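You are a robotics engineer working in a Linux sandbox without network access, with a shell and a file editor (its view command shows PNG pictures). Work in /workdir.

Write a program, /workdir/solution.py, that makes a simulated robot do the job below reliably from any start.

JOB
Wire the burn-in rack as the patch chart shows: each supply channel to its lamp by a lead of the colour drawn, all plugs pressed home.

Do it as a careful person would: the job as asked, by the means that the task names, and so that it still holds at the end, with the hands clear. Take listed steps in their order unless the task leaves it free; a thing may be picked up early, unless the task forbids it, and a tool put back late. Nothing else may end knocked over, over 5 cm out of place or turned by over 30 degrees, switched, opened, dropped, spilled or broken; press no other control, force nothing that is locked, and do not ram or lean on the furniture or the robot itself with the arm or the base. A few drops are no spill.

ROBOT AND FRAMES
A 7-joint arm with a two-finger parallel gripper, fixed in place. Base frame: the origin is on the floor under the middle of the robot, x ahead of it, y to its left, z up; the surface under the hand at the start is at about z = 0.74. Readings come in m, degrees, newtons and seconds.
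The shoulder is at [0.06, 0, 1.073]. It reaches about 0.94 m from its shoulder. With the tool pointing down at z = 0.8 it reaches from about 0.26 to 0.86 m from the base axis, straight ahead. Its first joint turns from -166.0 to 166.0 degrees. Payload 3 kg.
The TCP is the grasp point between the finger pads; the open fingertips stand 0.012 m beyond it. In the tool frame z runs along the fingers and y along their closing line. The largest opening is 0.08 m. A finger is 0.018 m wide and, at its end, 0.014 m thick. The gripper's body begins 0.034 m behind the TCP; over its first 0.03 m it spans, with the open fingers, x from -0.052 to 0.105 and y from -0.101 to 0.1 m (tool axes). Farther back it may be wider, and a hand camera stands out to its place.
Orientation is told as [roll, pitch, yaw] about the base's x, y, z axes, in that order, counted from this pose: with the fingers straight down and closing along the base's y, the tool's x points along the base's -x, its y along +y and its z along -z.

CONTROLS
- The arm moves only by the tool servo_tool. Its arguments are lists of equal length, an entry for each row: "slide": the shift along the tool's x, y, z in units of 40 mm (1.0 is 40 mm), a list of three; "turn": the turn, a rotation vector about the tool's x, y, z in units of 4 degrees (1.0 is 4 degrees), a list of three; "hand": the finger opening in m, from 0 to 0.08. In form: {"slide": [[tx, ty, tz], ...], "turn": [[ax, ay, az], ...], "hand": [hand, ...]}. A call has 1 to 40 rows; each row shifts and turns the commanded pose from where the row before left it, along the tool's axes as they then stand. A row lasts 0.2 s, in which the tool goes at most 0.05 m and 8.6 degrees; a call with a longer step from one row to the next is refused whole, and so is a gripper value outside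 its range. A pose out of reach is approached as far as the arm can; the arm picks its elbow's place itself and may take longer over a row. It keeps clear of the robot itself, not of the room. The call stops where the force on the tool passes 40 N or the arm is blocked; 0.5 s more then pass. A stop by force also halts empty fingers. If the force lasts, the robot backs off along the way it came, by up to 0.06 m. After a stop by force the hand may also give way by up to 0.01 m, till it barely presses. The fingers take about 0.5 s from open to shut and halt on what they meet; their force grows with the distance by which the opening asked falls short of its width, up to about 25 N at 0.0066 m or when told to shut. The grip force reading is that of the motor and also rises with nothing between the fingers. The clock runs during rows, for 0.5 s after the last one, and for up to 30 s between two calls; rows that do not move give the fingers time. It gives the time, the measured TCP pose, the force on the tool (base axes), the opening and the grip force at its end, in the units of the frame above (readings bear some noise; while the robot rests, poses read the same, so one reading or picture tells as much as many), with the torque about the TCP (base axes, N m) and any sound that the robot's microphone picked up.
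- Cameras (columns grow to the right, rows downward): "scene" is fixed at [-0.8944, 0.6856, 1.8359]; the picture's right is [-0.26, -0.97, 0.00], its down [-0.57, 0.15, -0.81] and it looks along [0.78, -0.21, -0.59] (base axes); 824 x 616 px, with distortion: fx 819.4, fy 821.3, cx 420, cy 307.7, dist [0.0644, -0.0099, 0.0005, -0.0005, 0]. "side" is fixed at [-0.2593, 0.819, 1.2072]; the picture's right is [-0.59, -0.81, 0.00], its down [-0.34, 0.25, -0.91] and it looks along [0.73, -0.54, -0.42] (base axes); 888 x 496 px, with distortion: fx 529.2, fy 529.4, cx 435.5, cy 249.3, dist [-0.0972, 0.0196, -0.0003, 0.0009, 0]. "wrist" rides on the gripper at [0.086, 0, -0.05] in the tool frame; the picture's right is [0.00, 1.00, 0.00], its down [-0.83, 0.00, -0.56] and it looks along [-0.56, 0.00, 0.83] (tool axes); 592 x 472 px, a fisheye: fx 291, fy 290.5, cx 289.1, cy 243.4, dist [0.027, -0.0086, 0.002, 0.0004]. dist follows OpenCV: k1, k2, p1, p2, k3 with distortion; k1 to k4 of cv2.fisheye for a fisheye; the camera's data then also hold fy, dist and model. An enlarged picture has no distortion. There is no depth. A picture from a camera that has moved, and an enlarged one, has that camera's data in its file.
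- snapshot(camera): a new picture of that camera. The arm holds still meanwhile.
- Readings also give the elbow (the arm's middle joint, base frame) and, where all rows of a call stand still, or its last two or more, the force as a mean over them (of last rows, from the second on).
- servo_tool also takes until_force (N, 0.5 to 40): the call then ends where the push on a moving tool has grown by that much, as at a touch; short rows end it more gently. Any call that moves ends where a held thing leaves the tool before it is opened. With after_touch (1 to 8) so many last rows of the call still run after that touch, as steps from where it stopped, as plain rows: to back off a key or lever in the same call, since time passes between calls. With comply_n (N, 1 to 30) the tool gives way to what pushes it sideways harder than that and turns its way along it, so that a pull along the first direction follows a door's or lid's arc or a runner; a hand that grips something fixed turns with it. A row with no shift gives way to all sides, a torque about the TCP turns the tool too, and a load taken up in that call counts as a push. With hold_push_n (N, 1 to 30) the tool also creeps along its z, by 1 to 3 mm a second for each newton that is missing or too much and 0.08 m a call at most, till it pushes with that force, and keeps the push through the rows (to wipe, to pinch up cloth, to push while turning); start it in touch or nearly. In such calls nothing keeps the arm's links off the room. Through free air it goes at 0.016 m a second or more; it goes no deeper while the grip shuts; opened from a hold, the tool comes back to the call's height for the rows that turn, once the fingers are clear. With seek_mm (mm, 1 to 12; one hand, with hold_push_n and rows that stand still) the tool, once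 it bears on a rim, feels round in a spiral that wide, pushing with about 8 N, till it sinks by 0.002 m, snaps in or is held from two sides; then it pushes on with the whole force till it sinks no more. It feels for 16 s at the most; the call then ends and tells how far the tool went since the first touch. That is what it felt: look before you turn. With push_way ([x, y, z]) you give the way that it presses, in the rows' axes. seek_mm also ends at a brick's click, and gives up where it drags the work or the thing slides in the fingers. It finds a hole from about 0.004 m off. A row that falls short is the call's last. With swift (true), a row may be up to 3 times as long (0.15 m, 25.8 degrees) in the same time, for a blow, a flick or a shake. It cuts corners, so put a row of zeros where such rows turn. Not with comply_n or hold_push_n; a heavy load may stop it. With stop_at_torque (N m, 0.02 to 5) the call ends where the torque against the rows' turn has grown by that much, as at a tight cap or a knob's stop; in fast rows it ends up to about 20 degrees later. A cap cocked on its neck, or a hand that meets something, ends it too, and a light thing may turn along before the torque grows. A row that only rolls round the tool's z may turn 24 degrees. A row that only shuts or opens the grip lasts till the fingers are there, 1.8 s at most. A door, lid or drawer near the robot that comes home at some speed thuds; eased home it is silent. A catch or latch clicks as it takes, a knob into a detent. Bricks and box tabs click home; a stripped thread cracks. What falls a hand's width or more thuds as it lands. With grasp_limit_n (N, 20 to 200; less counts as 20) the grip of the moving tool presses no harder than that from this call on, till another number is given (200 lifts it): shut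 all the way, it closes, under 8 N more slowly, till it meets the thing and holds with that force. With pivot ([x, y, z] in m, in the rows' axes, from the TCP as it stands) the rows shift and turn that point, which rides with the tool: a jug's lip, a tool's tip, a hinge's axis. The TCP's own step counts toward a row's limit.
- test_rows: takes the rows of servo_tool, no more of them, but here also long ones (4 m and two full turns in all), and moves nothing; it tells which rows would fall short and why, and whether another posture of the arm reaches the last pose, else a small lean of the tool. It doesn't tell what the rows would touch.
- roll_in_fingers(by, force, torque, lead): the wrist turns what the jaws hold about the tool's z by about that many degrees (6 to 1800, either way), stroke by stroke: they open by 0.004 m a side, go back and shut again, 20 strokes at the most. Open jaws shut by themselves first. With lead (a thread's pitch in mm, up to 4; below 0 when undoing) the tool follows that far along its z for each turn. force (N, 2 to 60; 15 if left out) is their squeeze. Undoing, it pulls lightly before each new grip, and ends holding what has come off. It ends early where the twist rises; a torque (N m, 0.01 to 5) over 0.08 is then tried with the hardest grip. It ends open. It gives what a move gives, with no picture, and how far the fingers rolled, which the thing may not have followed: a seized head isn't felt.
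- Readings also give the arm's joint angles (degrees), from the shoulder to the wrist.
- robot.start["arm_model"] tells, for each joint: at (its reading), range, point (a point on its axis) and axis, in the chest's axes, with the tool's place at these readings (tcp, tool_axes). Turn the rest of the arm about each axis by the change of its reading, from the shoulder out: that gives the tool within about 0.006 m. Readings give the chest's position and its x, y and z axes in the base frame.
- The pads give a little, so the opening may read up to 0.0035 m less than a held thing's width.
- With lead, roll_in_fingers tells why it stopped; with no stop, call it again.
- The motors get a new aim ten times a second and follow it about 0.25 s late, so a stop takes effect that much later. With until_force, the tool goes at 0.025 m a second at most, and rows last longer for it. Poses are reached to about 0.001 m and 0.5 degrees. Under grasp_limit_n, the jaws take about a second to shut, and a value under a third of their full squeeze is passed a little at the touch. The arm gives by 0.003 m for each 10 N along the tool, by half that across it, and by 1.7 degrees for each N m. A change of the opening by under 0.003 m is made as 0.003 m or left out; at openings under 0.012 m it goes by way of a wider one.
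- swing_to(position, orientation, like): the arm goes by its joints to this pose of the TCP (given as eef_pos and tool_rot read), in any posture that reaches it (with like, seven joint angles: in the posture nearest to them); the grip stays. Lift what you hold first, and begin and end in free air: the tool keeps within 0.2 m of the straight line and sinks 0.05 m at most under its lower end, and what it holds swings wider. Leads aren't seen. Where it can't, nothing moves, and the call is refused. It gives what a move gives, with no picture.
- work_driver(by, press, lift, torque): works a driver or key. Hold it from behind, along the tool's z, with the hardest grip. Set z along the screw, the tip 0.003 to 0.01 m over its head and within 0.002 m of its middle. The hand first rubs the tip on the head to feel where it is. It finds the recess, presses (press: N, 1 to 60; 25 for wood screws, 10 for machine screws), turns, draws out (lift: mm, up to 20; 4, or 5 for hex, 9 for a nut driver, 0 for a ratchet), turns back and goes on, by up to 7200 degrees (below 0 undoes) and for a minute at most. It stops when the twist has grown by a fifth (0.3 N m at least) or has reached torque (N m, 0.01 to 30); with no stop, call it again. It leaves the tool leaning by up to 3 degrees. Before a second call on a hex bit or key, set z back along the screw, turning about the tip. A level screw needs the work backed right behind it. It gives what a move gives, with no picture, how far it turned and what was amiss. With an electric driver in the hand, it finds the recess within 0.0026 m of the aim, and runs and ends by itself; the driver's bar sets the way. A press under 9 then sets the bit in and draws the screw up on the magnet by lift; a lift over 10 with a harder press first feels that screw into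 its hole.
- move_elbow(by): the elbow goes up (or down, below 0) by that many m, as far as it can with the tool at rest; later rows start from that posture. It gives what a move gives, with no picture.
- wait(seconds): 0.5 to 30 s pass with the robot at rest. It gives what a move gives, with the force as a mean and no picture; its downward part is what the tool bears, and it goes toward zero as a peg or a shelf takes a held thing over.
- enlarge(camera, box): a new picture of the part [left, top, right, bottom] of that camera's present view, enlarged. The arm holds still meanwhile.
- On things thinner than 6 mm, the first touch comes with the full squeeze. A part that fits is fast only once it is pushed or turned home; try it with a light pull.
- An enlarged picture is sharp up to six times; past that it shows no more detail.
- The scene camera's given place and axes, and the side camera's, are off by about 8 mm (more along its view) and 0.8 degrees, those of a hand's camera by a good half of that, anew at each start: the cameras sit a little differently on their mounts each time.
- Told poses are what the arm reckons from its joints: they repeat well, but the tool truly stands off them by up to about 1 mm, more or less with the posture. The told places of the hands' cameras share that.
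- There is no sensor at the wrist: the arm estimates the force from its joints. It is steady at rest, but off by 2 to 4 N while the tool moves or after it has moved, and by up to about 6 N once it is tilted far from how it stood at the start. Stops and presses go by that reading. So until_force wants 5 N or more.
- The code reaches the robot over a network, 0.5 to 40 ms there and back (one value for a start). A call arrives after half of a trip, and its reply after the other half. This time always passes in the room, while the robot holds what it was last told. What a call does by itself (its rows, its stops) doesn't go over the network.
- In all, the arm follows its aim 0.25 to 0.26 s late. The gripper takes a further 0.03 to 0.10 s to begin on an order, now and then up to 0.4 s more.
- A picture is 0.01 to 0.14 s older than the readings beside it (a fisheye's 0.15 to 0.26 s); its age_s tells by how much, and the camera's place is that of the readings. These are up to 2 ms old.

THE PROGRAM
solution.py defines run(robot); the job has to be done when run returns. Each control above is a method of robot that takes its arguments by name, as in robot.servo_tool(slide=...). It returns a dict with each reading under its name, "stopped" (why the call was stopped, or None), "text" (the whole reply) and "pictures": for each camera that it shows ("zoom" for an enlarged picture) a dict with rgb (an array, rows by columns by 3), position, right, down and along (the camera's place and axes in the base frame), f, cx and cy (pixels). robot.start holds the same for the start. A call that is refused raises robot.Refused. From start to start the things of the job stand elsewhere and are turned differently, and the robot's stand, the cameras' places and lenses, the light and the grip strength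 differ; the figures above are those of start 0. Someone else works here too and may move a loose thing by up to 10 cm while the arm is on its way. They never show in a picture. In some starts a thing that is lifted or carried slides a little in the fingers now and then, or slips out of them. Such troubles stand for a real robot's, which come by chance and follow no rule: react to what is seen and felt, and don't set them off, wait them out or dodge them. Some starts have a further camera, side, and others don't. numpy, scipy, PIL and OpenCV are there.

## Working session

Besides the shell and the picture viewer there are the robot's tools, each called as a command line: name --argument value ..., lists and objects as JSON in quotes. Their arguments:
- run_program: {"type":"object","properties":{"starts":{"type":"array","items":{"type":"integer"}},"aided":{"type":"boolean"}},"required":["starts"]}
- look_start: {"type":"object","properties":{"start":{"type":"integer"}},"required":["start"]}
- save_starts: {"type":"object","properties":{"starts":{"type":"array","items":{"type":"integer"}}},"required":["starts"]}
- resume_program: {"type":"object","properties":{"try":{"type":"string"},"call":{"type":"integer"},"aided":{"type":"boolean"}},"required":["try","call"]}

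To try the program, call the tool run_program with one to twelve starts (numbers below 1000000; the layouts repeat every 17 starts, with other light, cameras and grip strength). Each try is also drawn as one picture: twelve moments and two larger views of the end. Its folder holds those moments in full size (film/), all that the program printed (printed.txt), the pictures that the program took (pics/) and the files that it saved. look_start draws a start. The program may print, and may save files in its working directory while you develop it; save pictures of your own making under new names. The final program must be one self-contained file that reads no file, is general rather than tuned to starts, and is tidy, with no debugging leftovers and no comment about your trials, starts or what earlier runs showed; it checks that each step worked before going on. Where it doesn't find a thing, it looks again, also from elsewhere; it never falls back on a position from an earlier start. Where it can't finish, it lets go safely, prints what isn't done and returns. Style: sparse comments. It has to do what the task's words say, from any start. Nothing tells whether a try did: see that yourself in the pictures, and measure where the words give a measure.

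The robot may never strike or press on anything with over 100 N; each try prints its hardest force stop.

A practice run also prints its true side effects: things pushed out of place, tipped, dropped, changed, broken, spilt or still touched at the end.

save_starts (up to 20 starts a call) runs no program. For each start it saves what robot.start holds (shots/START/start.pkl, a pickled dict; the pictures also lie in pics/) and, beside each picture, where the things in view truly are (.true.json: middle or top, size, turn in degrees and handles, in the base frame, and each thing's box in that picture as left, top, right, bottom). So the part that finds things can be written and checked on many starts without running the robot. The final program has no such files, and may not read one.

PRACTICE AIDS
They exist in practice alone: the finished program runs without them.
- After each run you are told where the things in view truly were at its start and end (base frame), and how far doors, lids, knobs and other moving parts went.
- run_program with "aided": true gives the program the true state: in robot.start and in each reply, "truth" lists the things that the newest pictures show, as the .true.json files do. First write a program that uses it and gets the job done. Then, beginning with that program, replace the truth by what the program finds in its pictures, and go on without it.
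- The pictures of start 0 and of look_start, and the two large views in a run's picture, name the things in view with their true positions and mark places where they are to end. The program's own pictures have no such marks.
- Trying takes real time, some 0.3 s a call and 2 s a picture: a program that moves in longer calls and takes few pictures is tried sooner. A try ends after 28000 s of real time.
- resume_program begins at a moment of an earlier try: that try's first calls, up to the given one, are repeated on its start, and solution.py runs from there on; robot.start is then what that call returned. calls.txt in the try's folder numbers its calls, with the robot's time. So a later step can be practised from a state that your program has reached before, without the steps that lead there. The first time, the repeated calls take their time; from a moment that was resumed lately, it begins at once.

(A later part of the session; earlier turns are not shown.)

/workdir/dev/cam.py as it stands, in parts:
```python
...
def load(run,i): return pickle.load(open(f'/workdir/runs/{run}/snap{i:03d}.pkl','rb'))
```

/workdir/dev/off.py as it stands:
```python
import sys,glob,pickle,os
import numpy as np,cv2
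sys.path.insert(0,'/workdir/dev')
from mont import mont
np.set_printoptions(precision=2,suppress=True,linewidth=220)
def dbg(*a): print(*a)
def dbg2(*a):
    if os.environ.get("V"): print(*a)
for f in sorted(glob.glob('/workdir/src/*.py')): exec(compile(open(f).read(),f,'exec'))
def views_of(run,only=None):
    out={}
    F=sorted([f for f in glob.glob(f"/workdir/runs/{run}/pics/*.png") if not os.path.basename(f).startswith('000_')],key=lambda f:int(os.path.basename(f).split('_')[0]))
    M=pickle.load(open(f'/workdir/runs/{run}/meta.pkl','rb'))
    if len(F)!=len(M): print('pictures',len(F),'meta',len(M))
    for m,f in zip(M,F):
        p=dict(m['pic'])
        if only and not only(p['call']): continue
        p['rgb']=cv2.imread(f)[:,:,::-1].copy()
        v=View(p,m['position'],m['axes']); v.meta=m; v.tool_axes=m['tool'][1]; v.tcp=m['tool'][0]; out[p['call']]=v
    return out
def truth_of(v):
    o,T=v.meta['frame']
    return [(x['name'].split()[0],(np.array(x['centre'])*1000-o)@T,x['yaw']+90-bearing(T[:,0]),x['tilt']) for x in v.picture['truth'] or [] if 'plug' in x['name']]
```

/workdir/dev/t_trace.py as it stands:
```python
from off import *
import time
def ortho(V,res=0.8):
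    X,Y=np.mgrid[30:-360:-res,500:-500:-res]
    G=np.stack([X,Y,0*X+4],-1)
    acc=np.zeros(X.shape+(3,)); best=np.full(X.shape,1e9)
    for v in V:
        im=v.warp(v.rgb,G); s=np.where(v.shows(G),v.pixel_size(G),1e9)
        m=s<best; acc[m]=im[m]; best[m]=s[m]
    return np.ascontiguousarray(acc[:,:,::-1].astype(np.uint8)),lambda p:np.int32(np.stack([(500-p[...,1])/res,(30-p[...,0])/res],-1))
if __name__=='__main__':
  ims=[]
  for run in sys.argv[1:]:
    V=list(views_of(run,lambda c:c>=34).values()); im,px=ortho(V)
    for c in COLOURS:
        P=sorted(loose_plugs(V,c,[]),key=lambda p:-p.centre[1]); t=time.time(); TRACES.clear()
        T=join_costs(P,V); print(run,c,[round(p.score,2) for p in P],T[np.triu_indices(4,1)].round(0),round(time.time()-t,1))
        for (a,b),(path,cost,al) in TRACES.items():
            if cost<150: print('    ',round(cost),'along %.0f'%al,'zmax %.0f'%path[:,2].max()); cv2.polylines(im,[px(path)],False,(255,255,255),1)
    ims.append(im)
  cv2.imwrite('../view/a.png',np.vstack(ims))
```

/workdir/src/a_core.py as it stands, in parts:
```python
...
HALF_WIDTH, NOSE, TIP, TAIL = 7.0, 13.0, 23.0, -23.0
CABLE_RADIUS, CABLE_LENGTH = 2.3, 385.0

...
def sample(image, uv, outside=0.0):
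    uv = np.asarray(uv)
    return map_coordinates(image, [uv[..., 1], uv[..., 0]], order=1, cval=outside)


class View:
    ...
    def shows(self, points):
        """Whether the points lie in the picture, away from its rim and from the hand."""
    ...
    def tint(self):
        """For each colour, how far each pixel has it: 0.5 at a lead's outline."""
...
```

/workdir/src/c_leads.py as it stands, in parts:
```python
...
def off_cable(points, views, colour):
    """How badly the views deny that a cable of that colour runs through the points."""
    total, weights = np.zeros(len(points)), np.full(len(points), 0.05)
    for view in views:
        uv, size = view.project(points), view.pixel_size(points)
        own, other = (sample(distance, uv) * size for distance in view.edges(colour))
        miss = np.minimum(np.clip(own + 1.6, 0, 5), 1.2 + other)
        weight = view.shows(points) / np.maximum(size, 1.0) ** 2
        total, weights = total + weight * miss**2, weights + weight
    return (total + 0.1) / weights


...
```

```bash
cd /workdir; python - <<'E'
s=open('src/c_leads.py').read()
s=s.replace('''        miss = np.minimum(np.clip(own + 1.6, 0, 5), 1.2 + other)
        weight = view.shows(points) / np.maximum(size, 1.0) ** 2
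''','''        faint, hidden = 5 - 9 * sample(view.tint[colour], uv), 1.3 + other + 0.1 * np.abs(own)
        miss = np.minimum(np.clip(own + 1.6, 0, np.maximum(faint, 1.6)), hidden)
        weight = view.shows(points) / np.maximum(size, 1.0) ** 4
''').replace("np.full(len(points), 0.05)","np.full(len(points), 0.01)").replace("(total + 0.1) / weights","(total + 0.03) / weights")
open('src/c_leads.py','w').write(s)
E
sed -i 's/2.3, 385.0/2.3, 406.0/' src/a_core.py; cd dev; python t_trace.py 006_start1 006_start10 006_start14
```

```text
006_start1 red [0.87, 0.85, 0.85, 0.84] [ 61. 300. 300. 300. 300.  22.] 1.1
     61 along 15 zmax 8
     22 along 17 zmax 7
006_start1 yellow [0.81, 0.81, 0.82, 0.83] [ 43. 300. 300. 300. 300.  23.] 1.2
     43 along 13 zmax 7
     23 along 16 zmax 72
006_start1 blue [0.84, 0.86, 0.84, 0.88] [ 28. 300. 300. 300. 300.  27.] 0.9
     28 along 15 zmax 9
     27 along 17 zmax 7
006_start10 red [0.78, 0.82, 0.82, 0.81] [ 13. 300. 300. 300. 300.  21.] 0.9
     13 along 5 zmax 18
     21 along 18 zmax 7
006_start10 yellow [0.8, 0.78, 0.79, 0.78] [18. 21.  9. 35. 59. 17.] 1.1
     18 along 16 zmax 8
     21 along 14 zmax 8
     9 along -3 zmax 8
     35 along 0 zmax 10
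     59 along 1 zmax 20
     17 along 15 zmax 7
006_start10 blue [0.87, 0.85, 0.89, 0.86] [ 30. 300. 300. 300. 300.  30.] 0.9
     30 along 16 zmax 8
     30 along 16 zmax 7
006_start14 red [0.84, 0.86, 0.84, 0.8] [ 30. 300. 300. 300. 300.  39.] 1.0
     30 along 16 zmax 7
     39 along 17 zmax 7
006_start14 yellow [0.82, 0.82, 0.82, 0.8] [ 31. 300. 300. 300. 300.  40.] 1.1
     31 along 16 zmax 8
     40 along 16 zmax 8
006_start14 blue [0.8, 0.8, 0.85, 0.83] [ 22. 300. 300. 300. 300.  22.] 0.9
     22 along 16 zmax 7
     22 along 15 zmax 8
```

```bash
cd /workdir/dev; for L in 420 434 448; do sed -i "s/CABLE_LENGTH = 2.3, [0-9.]*/CABLE_LENGTH = 2.3, $L.0/" ../src/a_core.py; echo L=$L; python t_trace.py 006_start1 006_start10 006_start14 | awk '/start/{print; next}{printf "%s/%s ",$1,$3}' | cut -c1-170; done
```

```text
L=420
006_start1 red [0.87, 0.85, 0.85, 0.84] [ 53. 300. 300. 300. 300.  14.] 0.9
53/4 14/4 006_start1 yellow [0.81, 0.81, 0.82, 0.83] [ 35. 300. 300. 300. 300.  15.] 1.1
35/4 15/3 006_start1 blue [0.84, 0.86, 0.84, 0.88] [ 21. 300. 300. 300. 300.  19.] 0.9
21/2 19/3 006_start10 red [0.78, 0.82, 0.82, 0.81] [ 13. 300. 300. 300. 300.  12.] 1.0
13/2 12/4 006_start10 yellow [0.8, 0.78, 0.79, 0.78] [10. 64. 16. 26. 62. 10.] 1.0
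10/3 64/-1 16/-13 26/21 62/0 10/3 006_start10 blue [0.87, 0.85, 0.89, 0.86] [ 23. 300. 300. 300. 300.  23.] 0.9
23/3 23/3 006_start14 red [0.84, 0.86, 0.84, 0.8] [ 23. 300. 300. 300. 300.  31.] 1.0
23/3 31/4 006_start14 yellow [0.82, 0.82, 0.82, 0.8] [ 24. 300. 300. 300. 300.  34.] 1.1
24/3 34/2 006_start14 blue [0.8, 0.8, 0.85, 0.83] [ 14. 300. 300. 300. 300.  15.] 1.3
14/4 15/3 
L=434
006_start1 red [0.87, 0.85, 0.85, 0.84] [ 56. 300. 300. 300. 300.  16.] 1.0
56/-10 16/-10 006_start1 yellow [0.81, 0.81, 0.82, 0.83] [ 38. 300. 300. 300. 300.  18.] 1.1
38/-10 18/-10 006_start1 blue [0.84, 0.86, 0.84, 0.88] [ 24. 300. 300. 300. 300.  22.] 1.0
24/-10 22/-11 006_start10 red [0.78, 0.82, 0.82, 0.81] [ 15. 300. 300. 300. 300.  14.] 1.0
15/-9 14/-10 006_start10 yellow [0.8, 0.78, 0.79, 0.78] [11. 66. 29. 14. 60. 12.] 1.0
11/-7 66/-0 29/-22 14/9 60/2 12/-10 006_start10 blue [0.87, 0.85, 0.89, 0.86] [ 27. 300. 300. 300. 300.  27.] 1.0
27/-11 27/-11 006_start14 red [0.84, 0.86, 0.84, 0.8] [ 26. 300. 300. 300. 300.  33.] 1.1
26/-10 33/-10 006_start14 yellow [0.82, 0.82, 0.82, 0.8] [ 29. 300. 270. 300. 300.  38.] 1.0
29/-11 38/-12 006_start14 blue [0.8, 0.8, 0.85, 0.83] [ 17. 300. 300. 300. 300.  18.] 1.1
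17/-10 18/-8 
L=448
006_start1 red [0.87, 0.85, 0.85, 0.84] [ 69. 300. 300. 300. 300.  30.] 1.0
69/-22 30/-23 006_start1 yellow [0.81, 0.81, 0.82, 0.83] [ 53. 300. 300. 300. 300.  33.] 1.1
53/-24 33/-24 006_start1 blue [0.84, 0.86, 0.84, 0.88] [ 37. 300. 300. 300. 300.  36.] 1.3
37/-18 36/-24 006_start10 red [0.78, 0.82, 0.82, 0.81] [ 28. 300. 300. 300. 300.  26.] 1.1
28/-23 26/-11 006_start10 yellow [0.8, 0.78, 0.79, 0.78] [23. 65. 54. 11. 56. 25.] 1.0
23/-21 65/-0 54/-35 11/-4 56/-1 25/-22 006_start10 blue [0.87, 0.85, 0.89, 0.86] [ 42. 300. 300. 300. 300.  41.] 1.0
42/-25 41/-23 006_start14 red [0.84, 0.86, 0.84, 0.8] [ 38. 300. 300. 300. 300.  47.] 1.0
38/-19 47/-24 006_start14 yellow [0.82, 0.82, 0.82, 0.8] [ 44. 300. 223. 300. 300.  54.] 1.0
44/-25 54/-25 006_start14 blue [0.8, 0.8, 0.85, 0.83] [ 31. 300. 300. 300. 300.  29.] 1.0
31/-24 29/-20 
```

```bash
cd /workdir; sed -i "s/CABLE_LENGTH = 2.3, [0-9.]*/CABLE_LENGTH = 2.3, 423.0/" src/a_core.py; cut -c1-200 runs/004_start0/log.txt | tail -62; python - <<'E'
import pickle
s=pickle.load(open('shots/0/start.pkl','rb')); print(s.keys()); print([j['range'] for j in s['arm_model']['joints']] if 'joints' in s['arm_model'] else s['arm_model'])
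E
```

```text
go in6 [0.4388 0.5045 0.7923] err [-1.9 -3.7 -1.8] [0.  1.  0.1] F [-9.1, -13.7, -0.6] T [-0.08, 0.05, -0.09] gap 0.0134 24.8 stop None t 49.7 real 1.2 ['mean force: [-9.04, -13.72, -0.68]']
   depth -2.0  force -16.1
go in7 [0.4403 0.506  0.7923] err [-0.8 -2.5 -2. ] [0.  0.7 0.1] F [-5.2, -8.8, -2.1] T [-0.01, -0.17, -0.1] gap 0.0134 24.9 stop None t 50.8 real 1.4 ['mean force: [-5.22, -8.86, -2.24]', 'heard: sna
   depth 1.7  force -9.9
go in8 [0.4417 0.5074 0.7923] err [-2.1 -3.7 -1.9] [0.  0.9 0.1] F [-8.4, -14.1, -2.4] T [0.08, -0.11, -0.1] gap 0.0134 25.5 stop None t 51.9 real 1.7 ['mean force: [-8.59, -14.02, -2.31]']
   depth 1.9  force -15.9
snap 22 pushed [('r', [0.441, 0.505, 0.783], -45.0, 88)]
snap 23  [('r', [0.441, 0.505, 0.783], -45.0, 88)]
go relax [0.4396 0.5037 0.7904] err [ 0.  -0.1 -0.2] [ 0.   0.4 -0. ] F [-2.8, -4.3, -1.9] T [0.05, -0.2, -0.07] gap 0.0134 24.9 stop None t 52.9 real 0.8 []
go open [0.4396 0.5037 0.7904] err [0.3 0.8 0.9] [-0.3 -0.   0.1] F [-1.1, -1.7, 1.9] T [0.07, -0.04, -0.14] gap 0.0224 0.0 stop None t 54.2 real 0.9 ['mean force: [-1.31, -2.02, 1.14]']
snap 24 open [('r', [0.441, 0.505, 0.782], -45.0, 89)]
go  [0.4325 0.4966 0.8304] err [0.3 0.8 0.3] [-0.3  0.  -0. ] F [0.2, -2.5, 0.7] T [0.2, 0.17, 0.0] gap 0.0224 0.2 stop None t 55.8 real 0.8 ['mean force: [0.0, -2.41, 0.6]']
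snap 25  []
snap 26  []
go  [0.3972 0.4613 0.8904] err [0.9 0.7 0.7] [-0.2 -0.1  0.1] F [0.4, -1.0, -0.2] T [0.0, 0.08, -0.2] gap 0.0224 0.0 stop None t 56.8 real 0.5 []
snap 27  []
go  [0.148 0.552 0.83 ] err [0.5 1.3 1.4] [-0.1  0.2  0.1] F [0.5, -0.4, 0.6] T [0.1, 0.08, -0.05] gap 0.0304 0.0 stop None t 59.2 real 1.0 ['mean force: [0.2, -0.32, 0.15]']
snap 28  []
go  [0.1517 0.5511 0.7843] err [0.5 1.1 1.3] [-0.1  0.2  0.2] F [-0.6, -1.2, 0.0] T [0.08, -0.15, 0.01] gap 0.0304 0.1 stop None t 61.1 real 0.9 ['mean force: [-0.42, -1.05, 0.17]']
snap 29 above [('r', [0.151, 0.553, 0.747], 20.0, 90)]
go down [0.1517 0.5511 0.7543] err [0.6 0.6 0.9] [-0.   0.2  0.3] F [1.4, -2.5, 0.9] T [0.06, 0.12, 0.06] gap 0.0304 0.1 stop None t 62.9 real 0.8 ['mean force: [1.3, -2.35, 1.07]']
snap 30 down [('r', [0.151, 0.553, 0.747], 20.0, 90)]
snap 31  [('r', [0.151, 0.553, 0.747], 20.0, 90)]
go shut [0.1517 0.5511 0.7543] err [0.6 0.6 1. ] [-0.   0.2  0.3] F [1.3, -2.5, 1.1] T [0.06, 0.1, 0.03] gap 0.0134 25.1 stop None t 64.3 real 1.0 ['mean force: [1.23, -2.46, 1.09]']
snap 32 shut [('r', [0.152, 0.553, 0.747], 20.0, 90)]
go lift [0.1517 0.5511 0.8043] err [0.4 1.1 1.3] [-0.   0.2  0.3] F [0.5, -0.7, -0.9] T [-0.01, 0.07, 0.02] gap 0.0134 24.7 stop None t 65.9 real 2.4 ['mean force: [0.82, -0.22, -0.3]']
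snap 33 lift [('r', [0.151, 0.554, 0.797], 20.0, 90)]
snap 34  [('r', [0.151, 0.554, 0.797], 20.0, 90)]
go hover [0.2854 0.5986 0.8023] err [0.6 0.3 0.7] [-0.1 -0.2 -0.2] F [-0.4, -1.3, 1.7] T [0.06, -0.01, -0.12] gap 0.0134 24.4 stop None t 68.9 real 5.6 ['mean force: [0.15, -1.15, 0.92]']
snap 35  [('r', [0.287, 0.6, 0.795], -44.0, 90)]
snap 36 hover [('r', [0.287, 0.6, 0.795], -44.0, 90)]
go near [0.3052 0.6184 0.7923] err [0.9 0.1 0.3] [-0.  -0.2  0.3] F [0.4, -0.7, -0.1] T [-0.16, -0.05, -0.06] gap 0.0134 24.8 stop None t 70.5 real 2.7 ['mean force: [0.21, -0.76, 0.18]']
snap 37 near [('r', [0.307, 0.62, 0.784], -45.0, 90)]
snap 38  [('r', [0.307, 0.62, 0.784], -45.0, 90)]
go in0 [0.3066 0.6198 0.7923] err [ 0.8  0.1 -0. ] [-0.  -0.2  0.3] F [-1.0, -0.9, 0.6] T [0.02, -0.13, -0.01] gap 0.0134 24.9 stop None t 71.7 real 1.4 ['mean force: [-0.93, -0.85, 0.81]']
   depth -9.4  force -1.3
go in1 [0.308  0.6212 0.7923] err [0.4 0.2 1. ] [-0.  -0.1  0.3] F [-2.1, -2.9, -0.4] T [0.16, -0.07, 0.05] gap 0.0134 24.4 stop None t 72.8 real 1.4 ['mean force: [-2.01, -2.69, -0.1]']
   depth -7.6  force -3.5
go in2 [0.3094 0.6226 0.7923] err [ 0.4 -1.5 -1.3] [0.1 0.3 0.4] F [-1.2, -5.7, -2.5] T [0.04, -0.07, -0.2] gap 0.0134 24.9 stop None t 74.0 real 1.5 ['mean force: [-2.98, -6.45, -0.59]']
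   depth -6.8  force -4.9
go in3 [0.3109 0.624  0.7923] err [ 0.1 -1.5 -1.2] [0.1 0.4 0.4] F [-3.0, -9.1, -1.4] T [0.08, -0.2, -0.24] gap 0.0134 24.7 stop None t 75.1 real 2.1 ['mean force: [-3.16, -8.57, -1.28]']
   depth -5.0  force -8.6
go in4 [0.3123 0.6255 0.7923] err [-0.1 -2.1 -1.3] [0.1 0.5 0.3] F [-3.0, -10.0, -0.7] T [0.0, -0.01, -0.13] gap 0.0134 24.9 stop None t 76.2 real 1.2 ['mean force: [-2.91, -10.06, -0.72]']
   depth -3.5  force -9.2
go in5 [0.3137 0.6269 0.7923] err [-1.  -3.  -1.3] [0.2 0.6 0.3] F [-4.6, -12.8, -0.1] T [0.06, 0.07, -0.17] gap 0.0134 25.3 stop None t 77.3 real 1.1 ['mean force: [-4.48, -12.69, -0.07]']
   depth -2.8  force -12.3
go in6 [0.3151 0.6283 0.7923] err [-0.  -2.  -1.4] [0.1 0.5 0.3] F [-2.7, -10.6, -0.4] T [0.11, 0.08, -0.03] gap 0.0134 24.9 stop None t 78.5 real 1.3 ['mean force: [-3.22, -11.12, -0.41]', 'heard: sn
   depth 0.6  force -9.4
go in7 [0.3165 0.6297 0.7923] err [-0.6 -2.5 -1.3] [0.1 0.5 0.3] F [-2.8, -9.7, -0.7] T [0.09, 0.19, 0.01] gap 0.0134 25.3 stop None t 79.6 real 1.2 ['mean force: [-2.71, -9.74, -0.8]']
   depth 1.8  force -8.8
go in8 [0.3179 0.6311 0.7923] err [-2.  -3.8 -1.3] [0.1 0.6 0.2] F [-7.9, -16.0, 1.2] T [0.08, 0.2, 0.01] gap 0.0134 24.8 stop None t 80.7 real 1.8 ['mean force: [-7.8, -16.13, 1.26]']
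   depth 1.9  force -16.9
snap 39 pushed [('r', [0.317, 0.628, 0.783], -45.0, 88)]
snap 40  [('r', [0.317, 0.628, 0.783], -45.0, 88)]
go relax [0.3159 0.6273 0.791 ] err [ 0.  -0.1 -0.1] [-0.1  0.2  0.2] F [-2.0, -3.8, 0.0] T [0.09, 0.16, 0.1] gap 0.0134 25.0 stop None t 81.7 real 0.8 []
go open [0.3159 0.6273 0.791 ] err [ 0.1 -0.2 -0.1] [-0.1  0.2  0.1] F [1.3, -1.3, 1.9] T [0.17, 0.13, 0.07] gap 0.0224 0.1 stop None t 83.5 real 1.1 ['mean force: [1.22, -1.34, 1.77]']
snap 41 open [('r', [0.317, 0.628, 0.782], -45.0, 89)]
go  [0.3088 0.6202 0.831 ] err [1.1 1.2 0.6] [-0.1  0.2  0.1] F [-0.5, -0.1, 0.7] T [-0.06, 0.07, -0.14] gap 0.0224 0.0 stop None t 85.0 real 0.7 ['mean force: [-0.58, -0.17, 0.87]']
snap 42  []
snap 43  []
go  [0.2735 0.5849 0.891 ] err [0.7 0.6 0.5] [-0.1  0.2  0.1] F [0.2, 0.3, 0.7] T [-0.1, 0.03, -0.16] gap 0.0224 0.1 stop None t 86.2 real 0.5 []
snap 44  []
dict_keys(['stopped', 'text', 'time_s', 'eef_pos', 'tool_rot', 'contact_force', 'wrist_torque', 'finger_gap', 'grip_force', 'joint angles', 'elbow', 'chest position', 'chest axes', 'pictures', 'arm_model'])
{'at': [26.96, -15.9, 0.73, 140.95, 0.26, 54.94, 27.53], 'range': [[-164.0, 164.0], [-99.0, 99.0], [-164.0, 164.0], [6.0, 174.0], [-164.0, 164.0], [-33.0, 179.0], [-209.0, 119.0]], 'point': [[0.06, 0.0, 0.0], [0.06, 0.0, 0.0], [-0.0171, -0.0392, 0.3039], [0.0531, -0.0023, 0.3265], [0.3737, 0.1651, 0.1735], [0.3737, 0.1651, 0.1735], [0.4518, 0.2058, 0.0665]], 'axis': [[0.0, 0.0, 1.0], [-0.4533, 0.8913, 0.0], [-0.2441, -0.1242, 0.9618], [-0.4642, 0.8857, -0.0035], [0.726, 0.3782, -0.5743], [-0.4619, 0.8869, 0.0003], [0.0, 0.0003, -1.0]], 'slides': [False, False, False, False, False, False, False], 'tcp': [0.4518, 0.2058, -0.0335], 'tool_axes': [[-1.0, 0.0004, 0.0], [0.0004, 1.0, 0.0003], [0.0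, 0.0003, -1.0]]}
```

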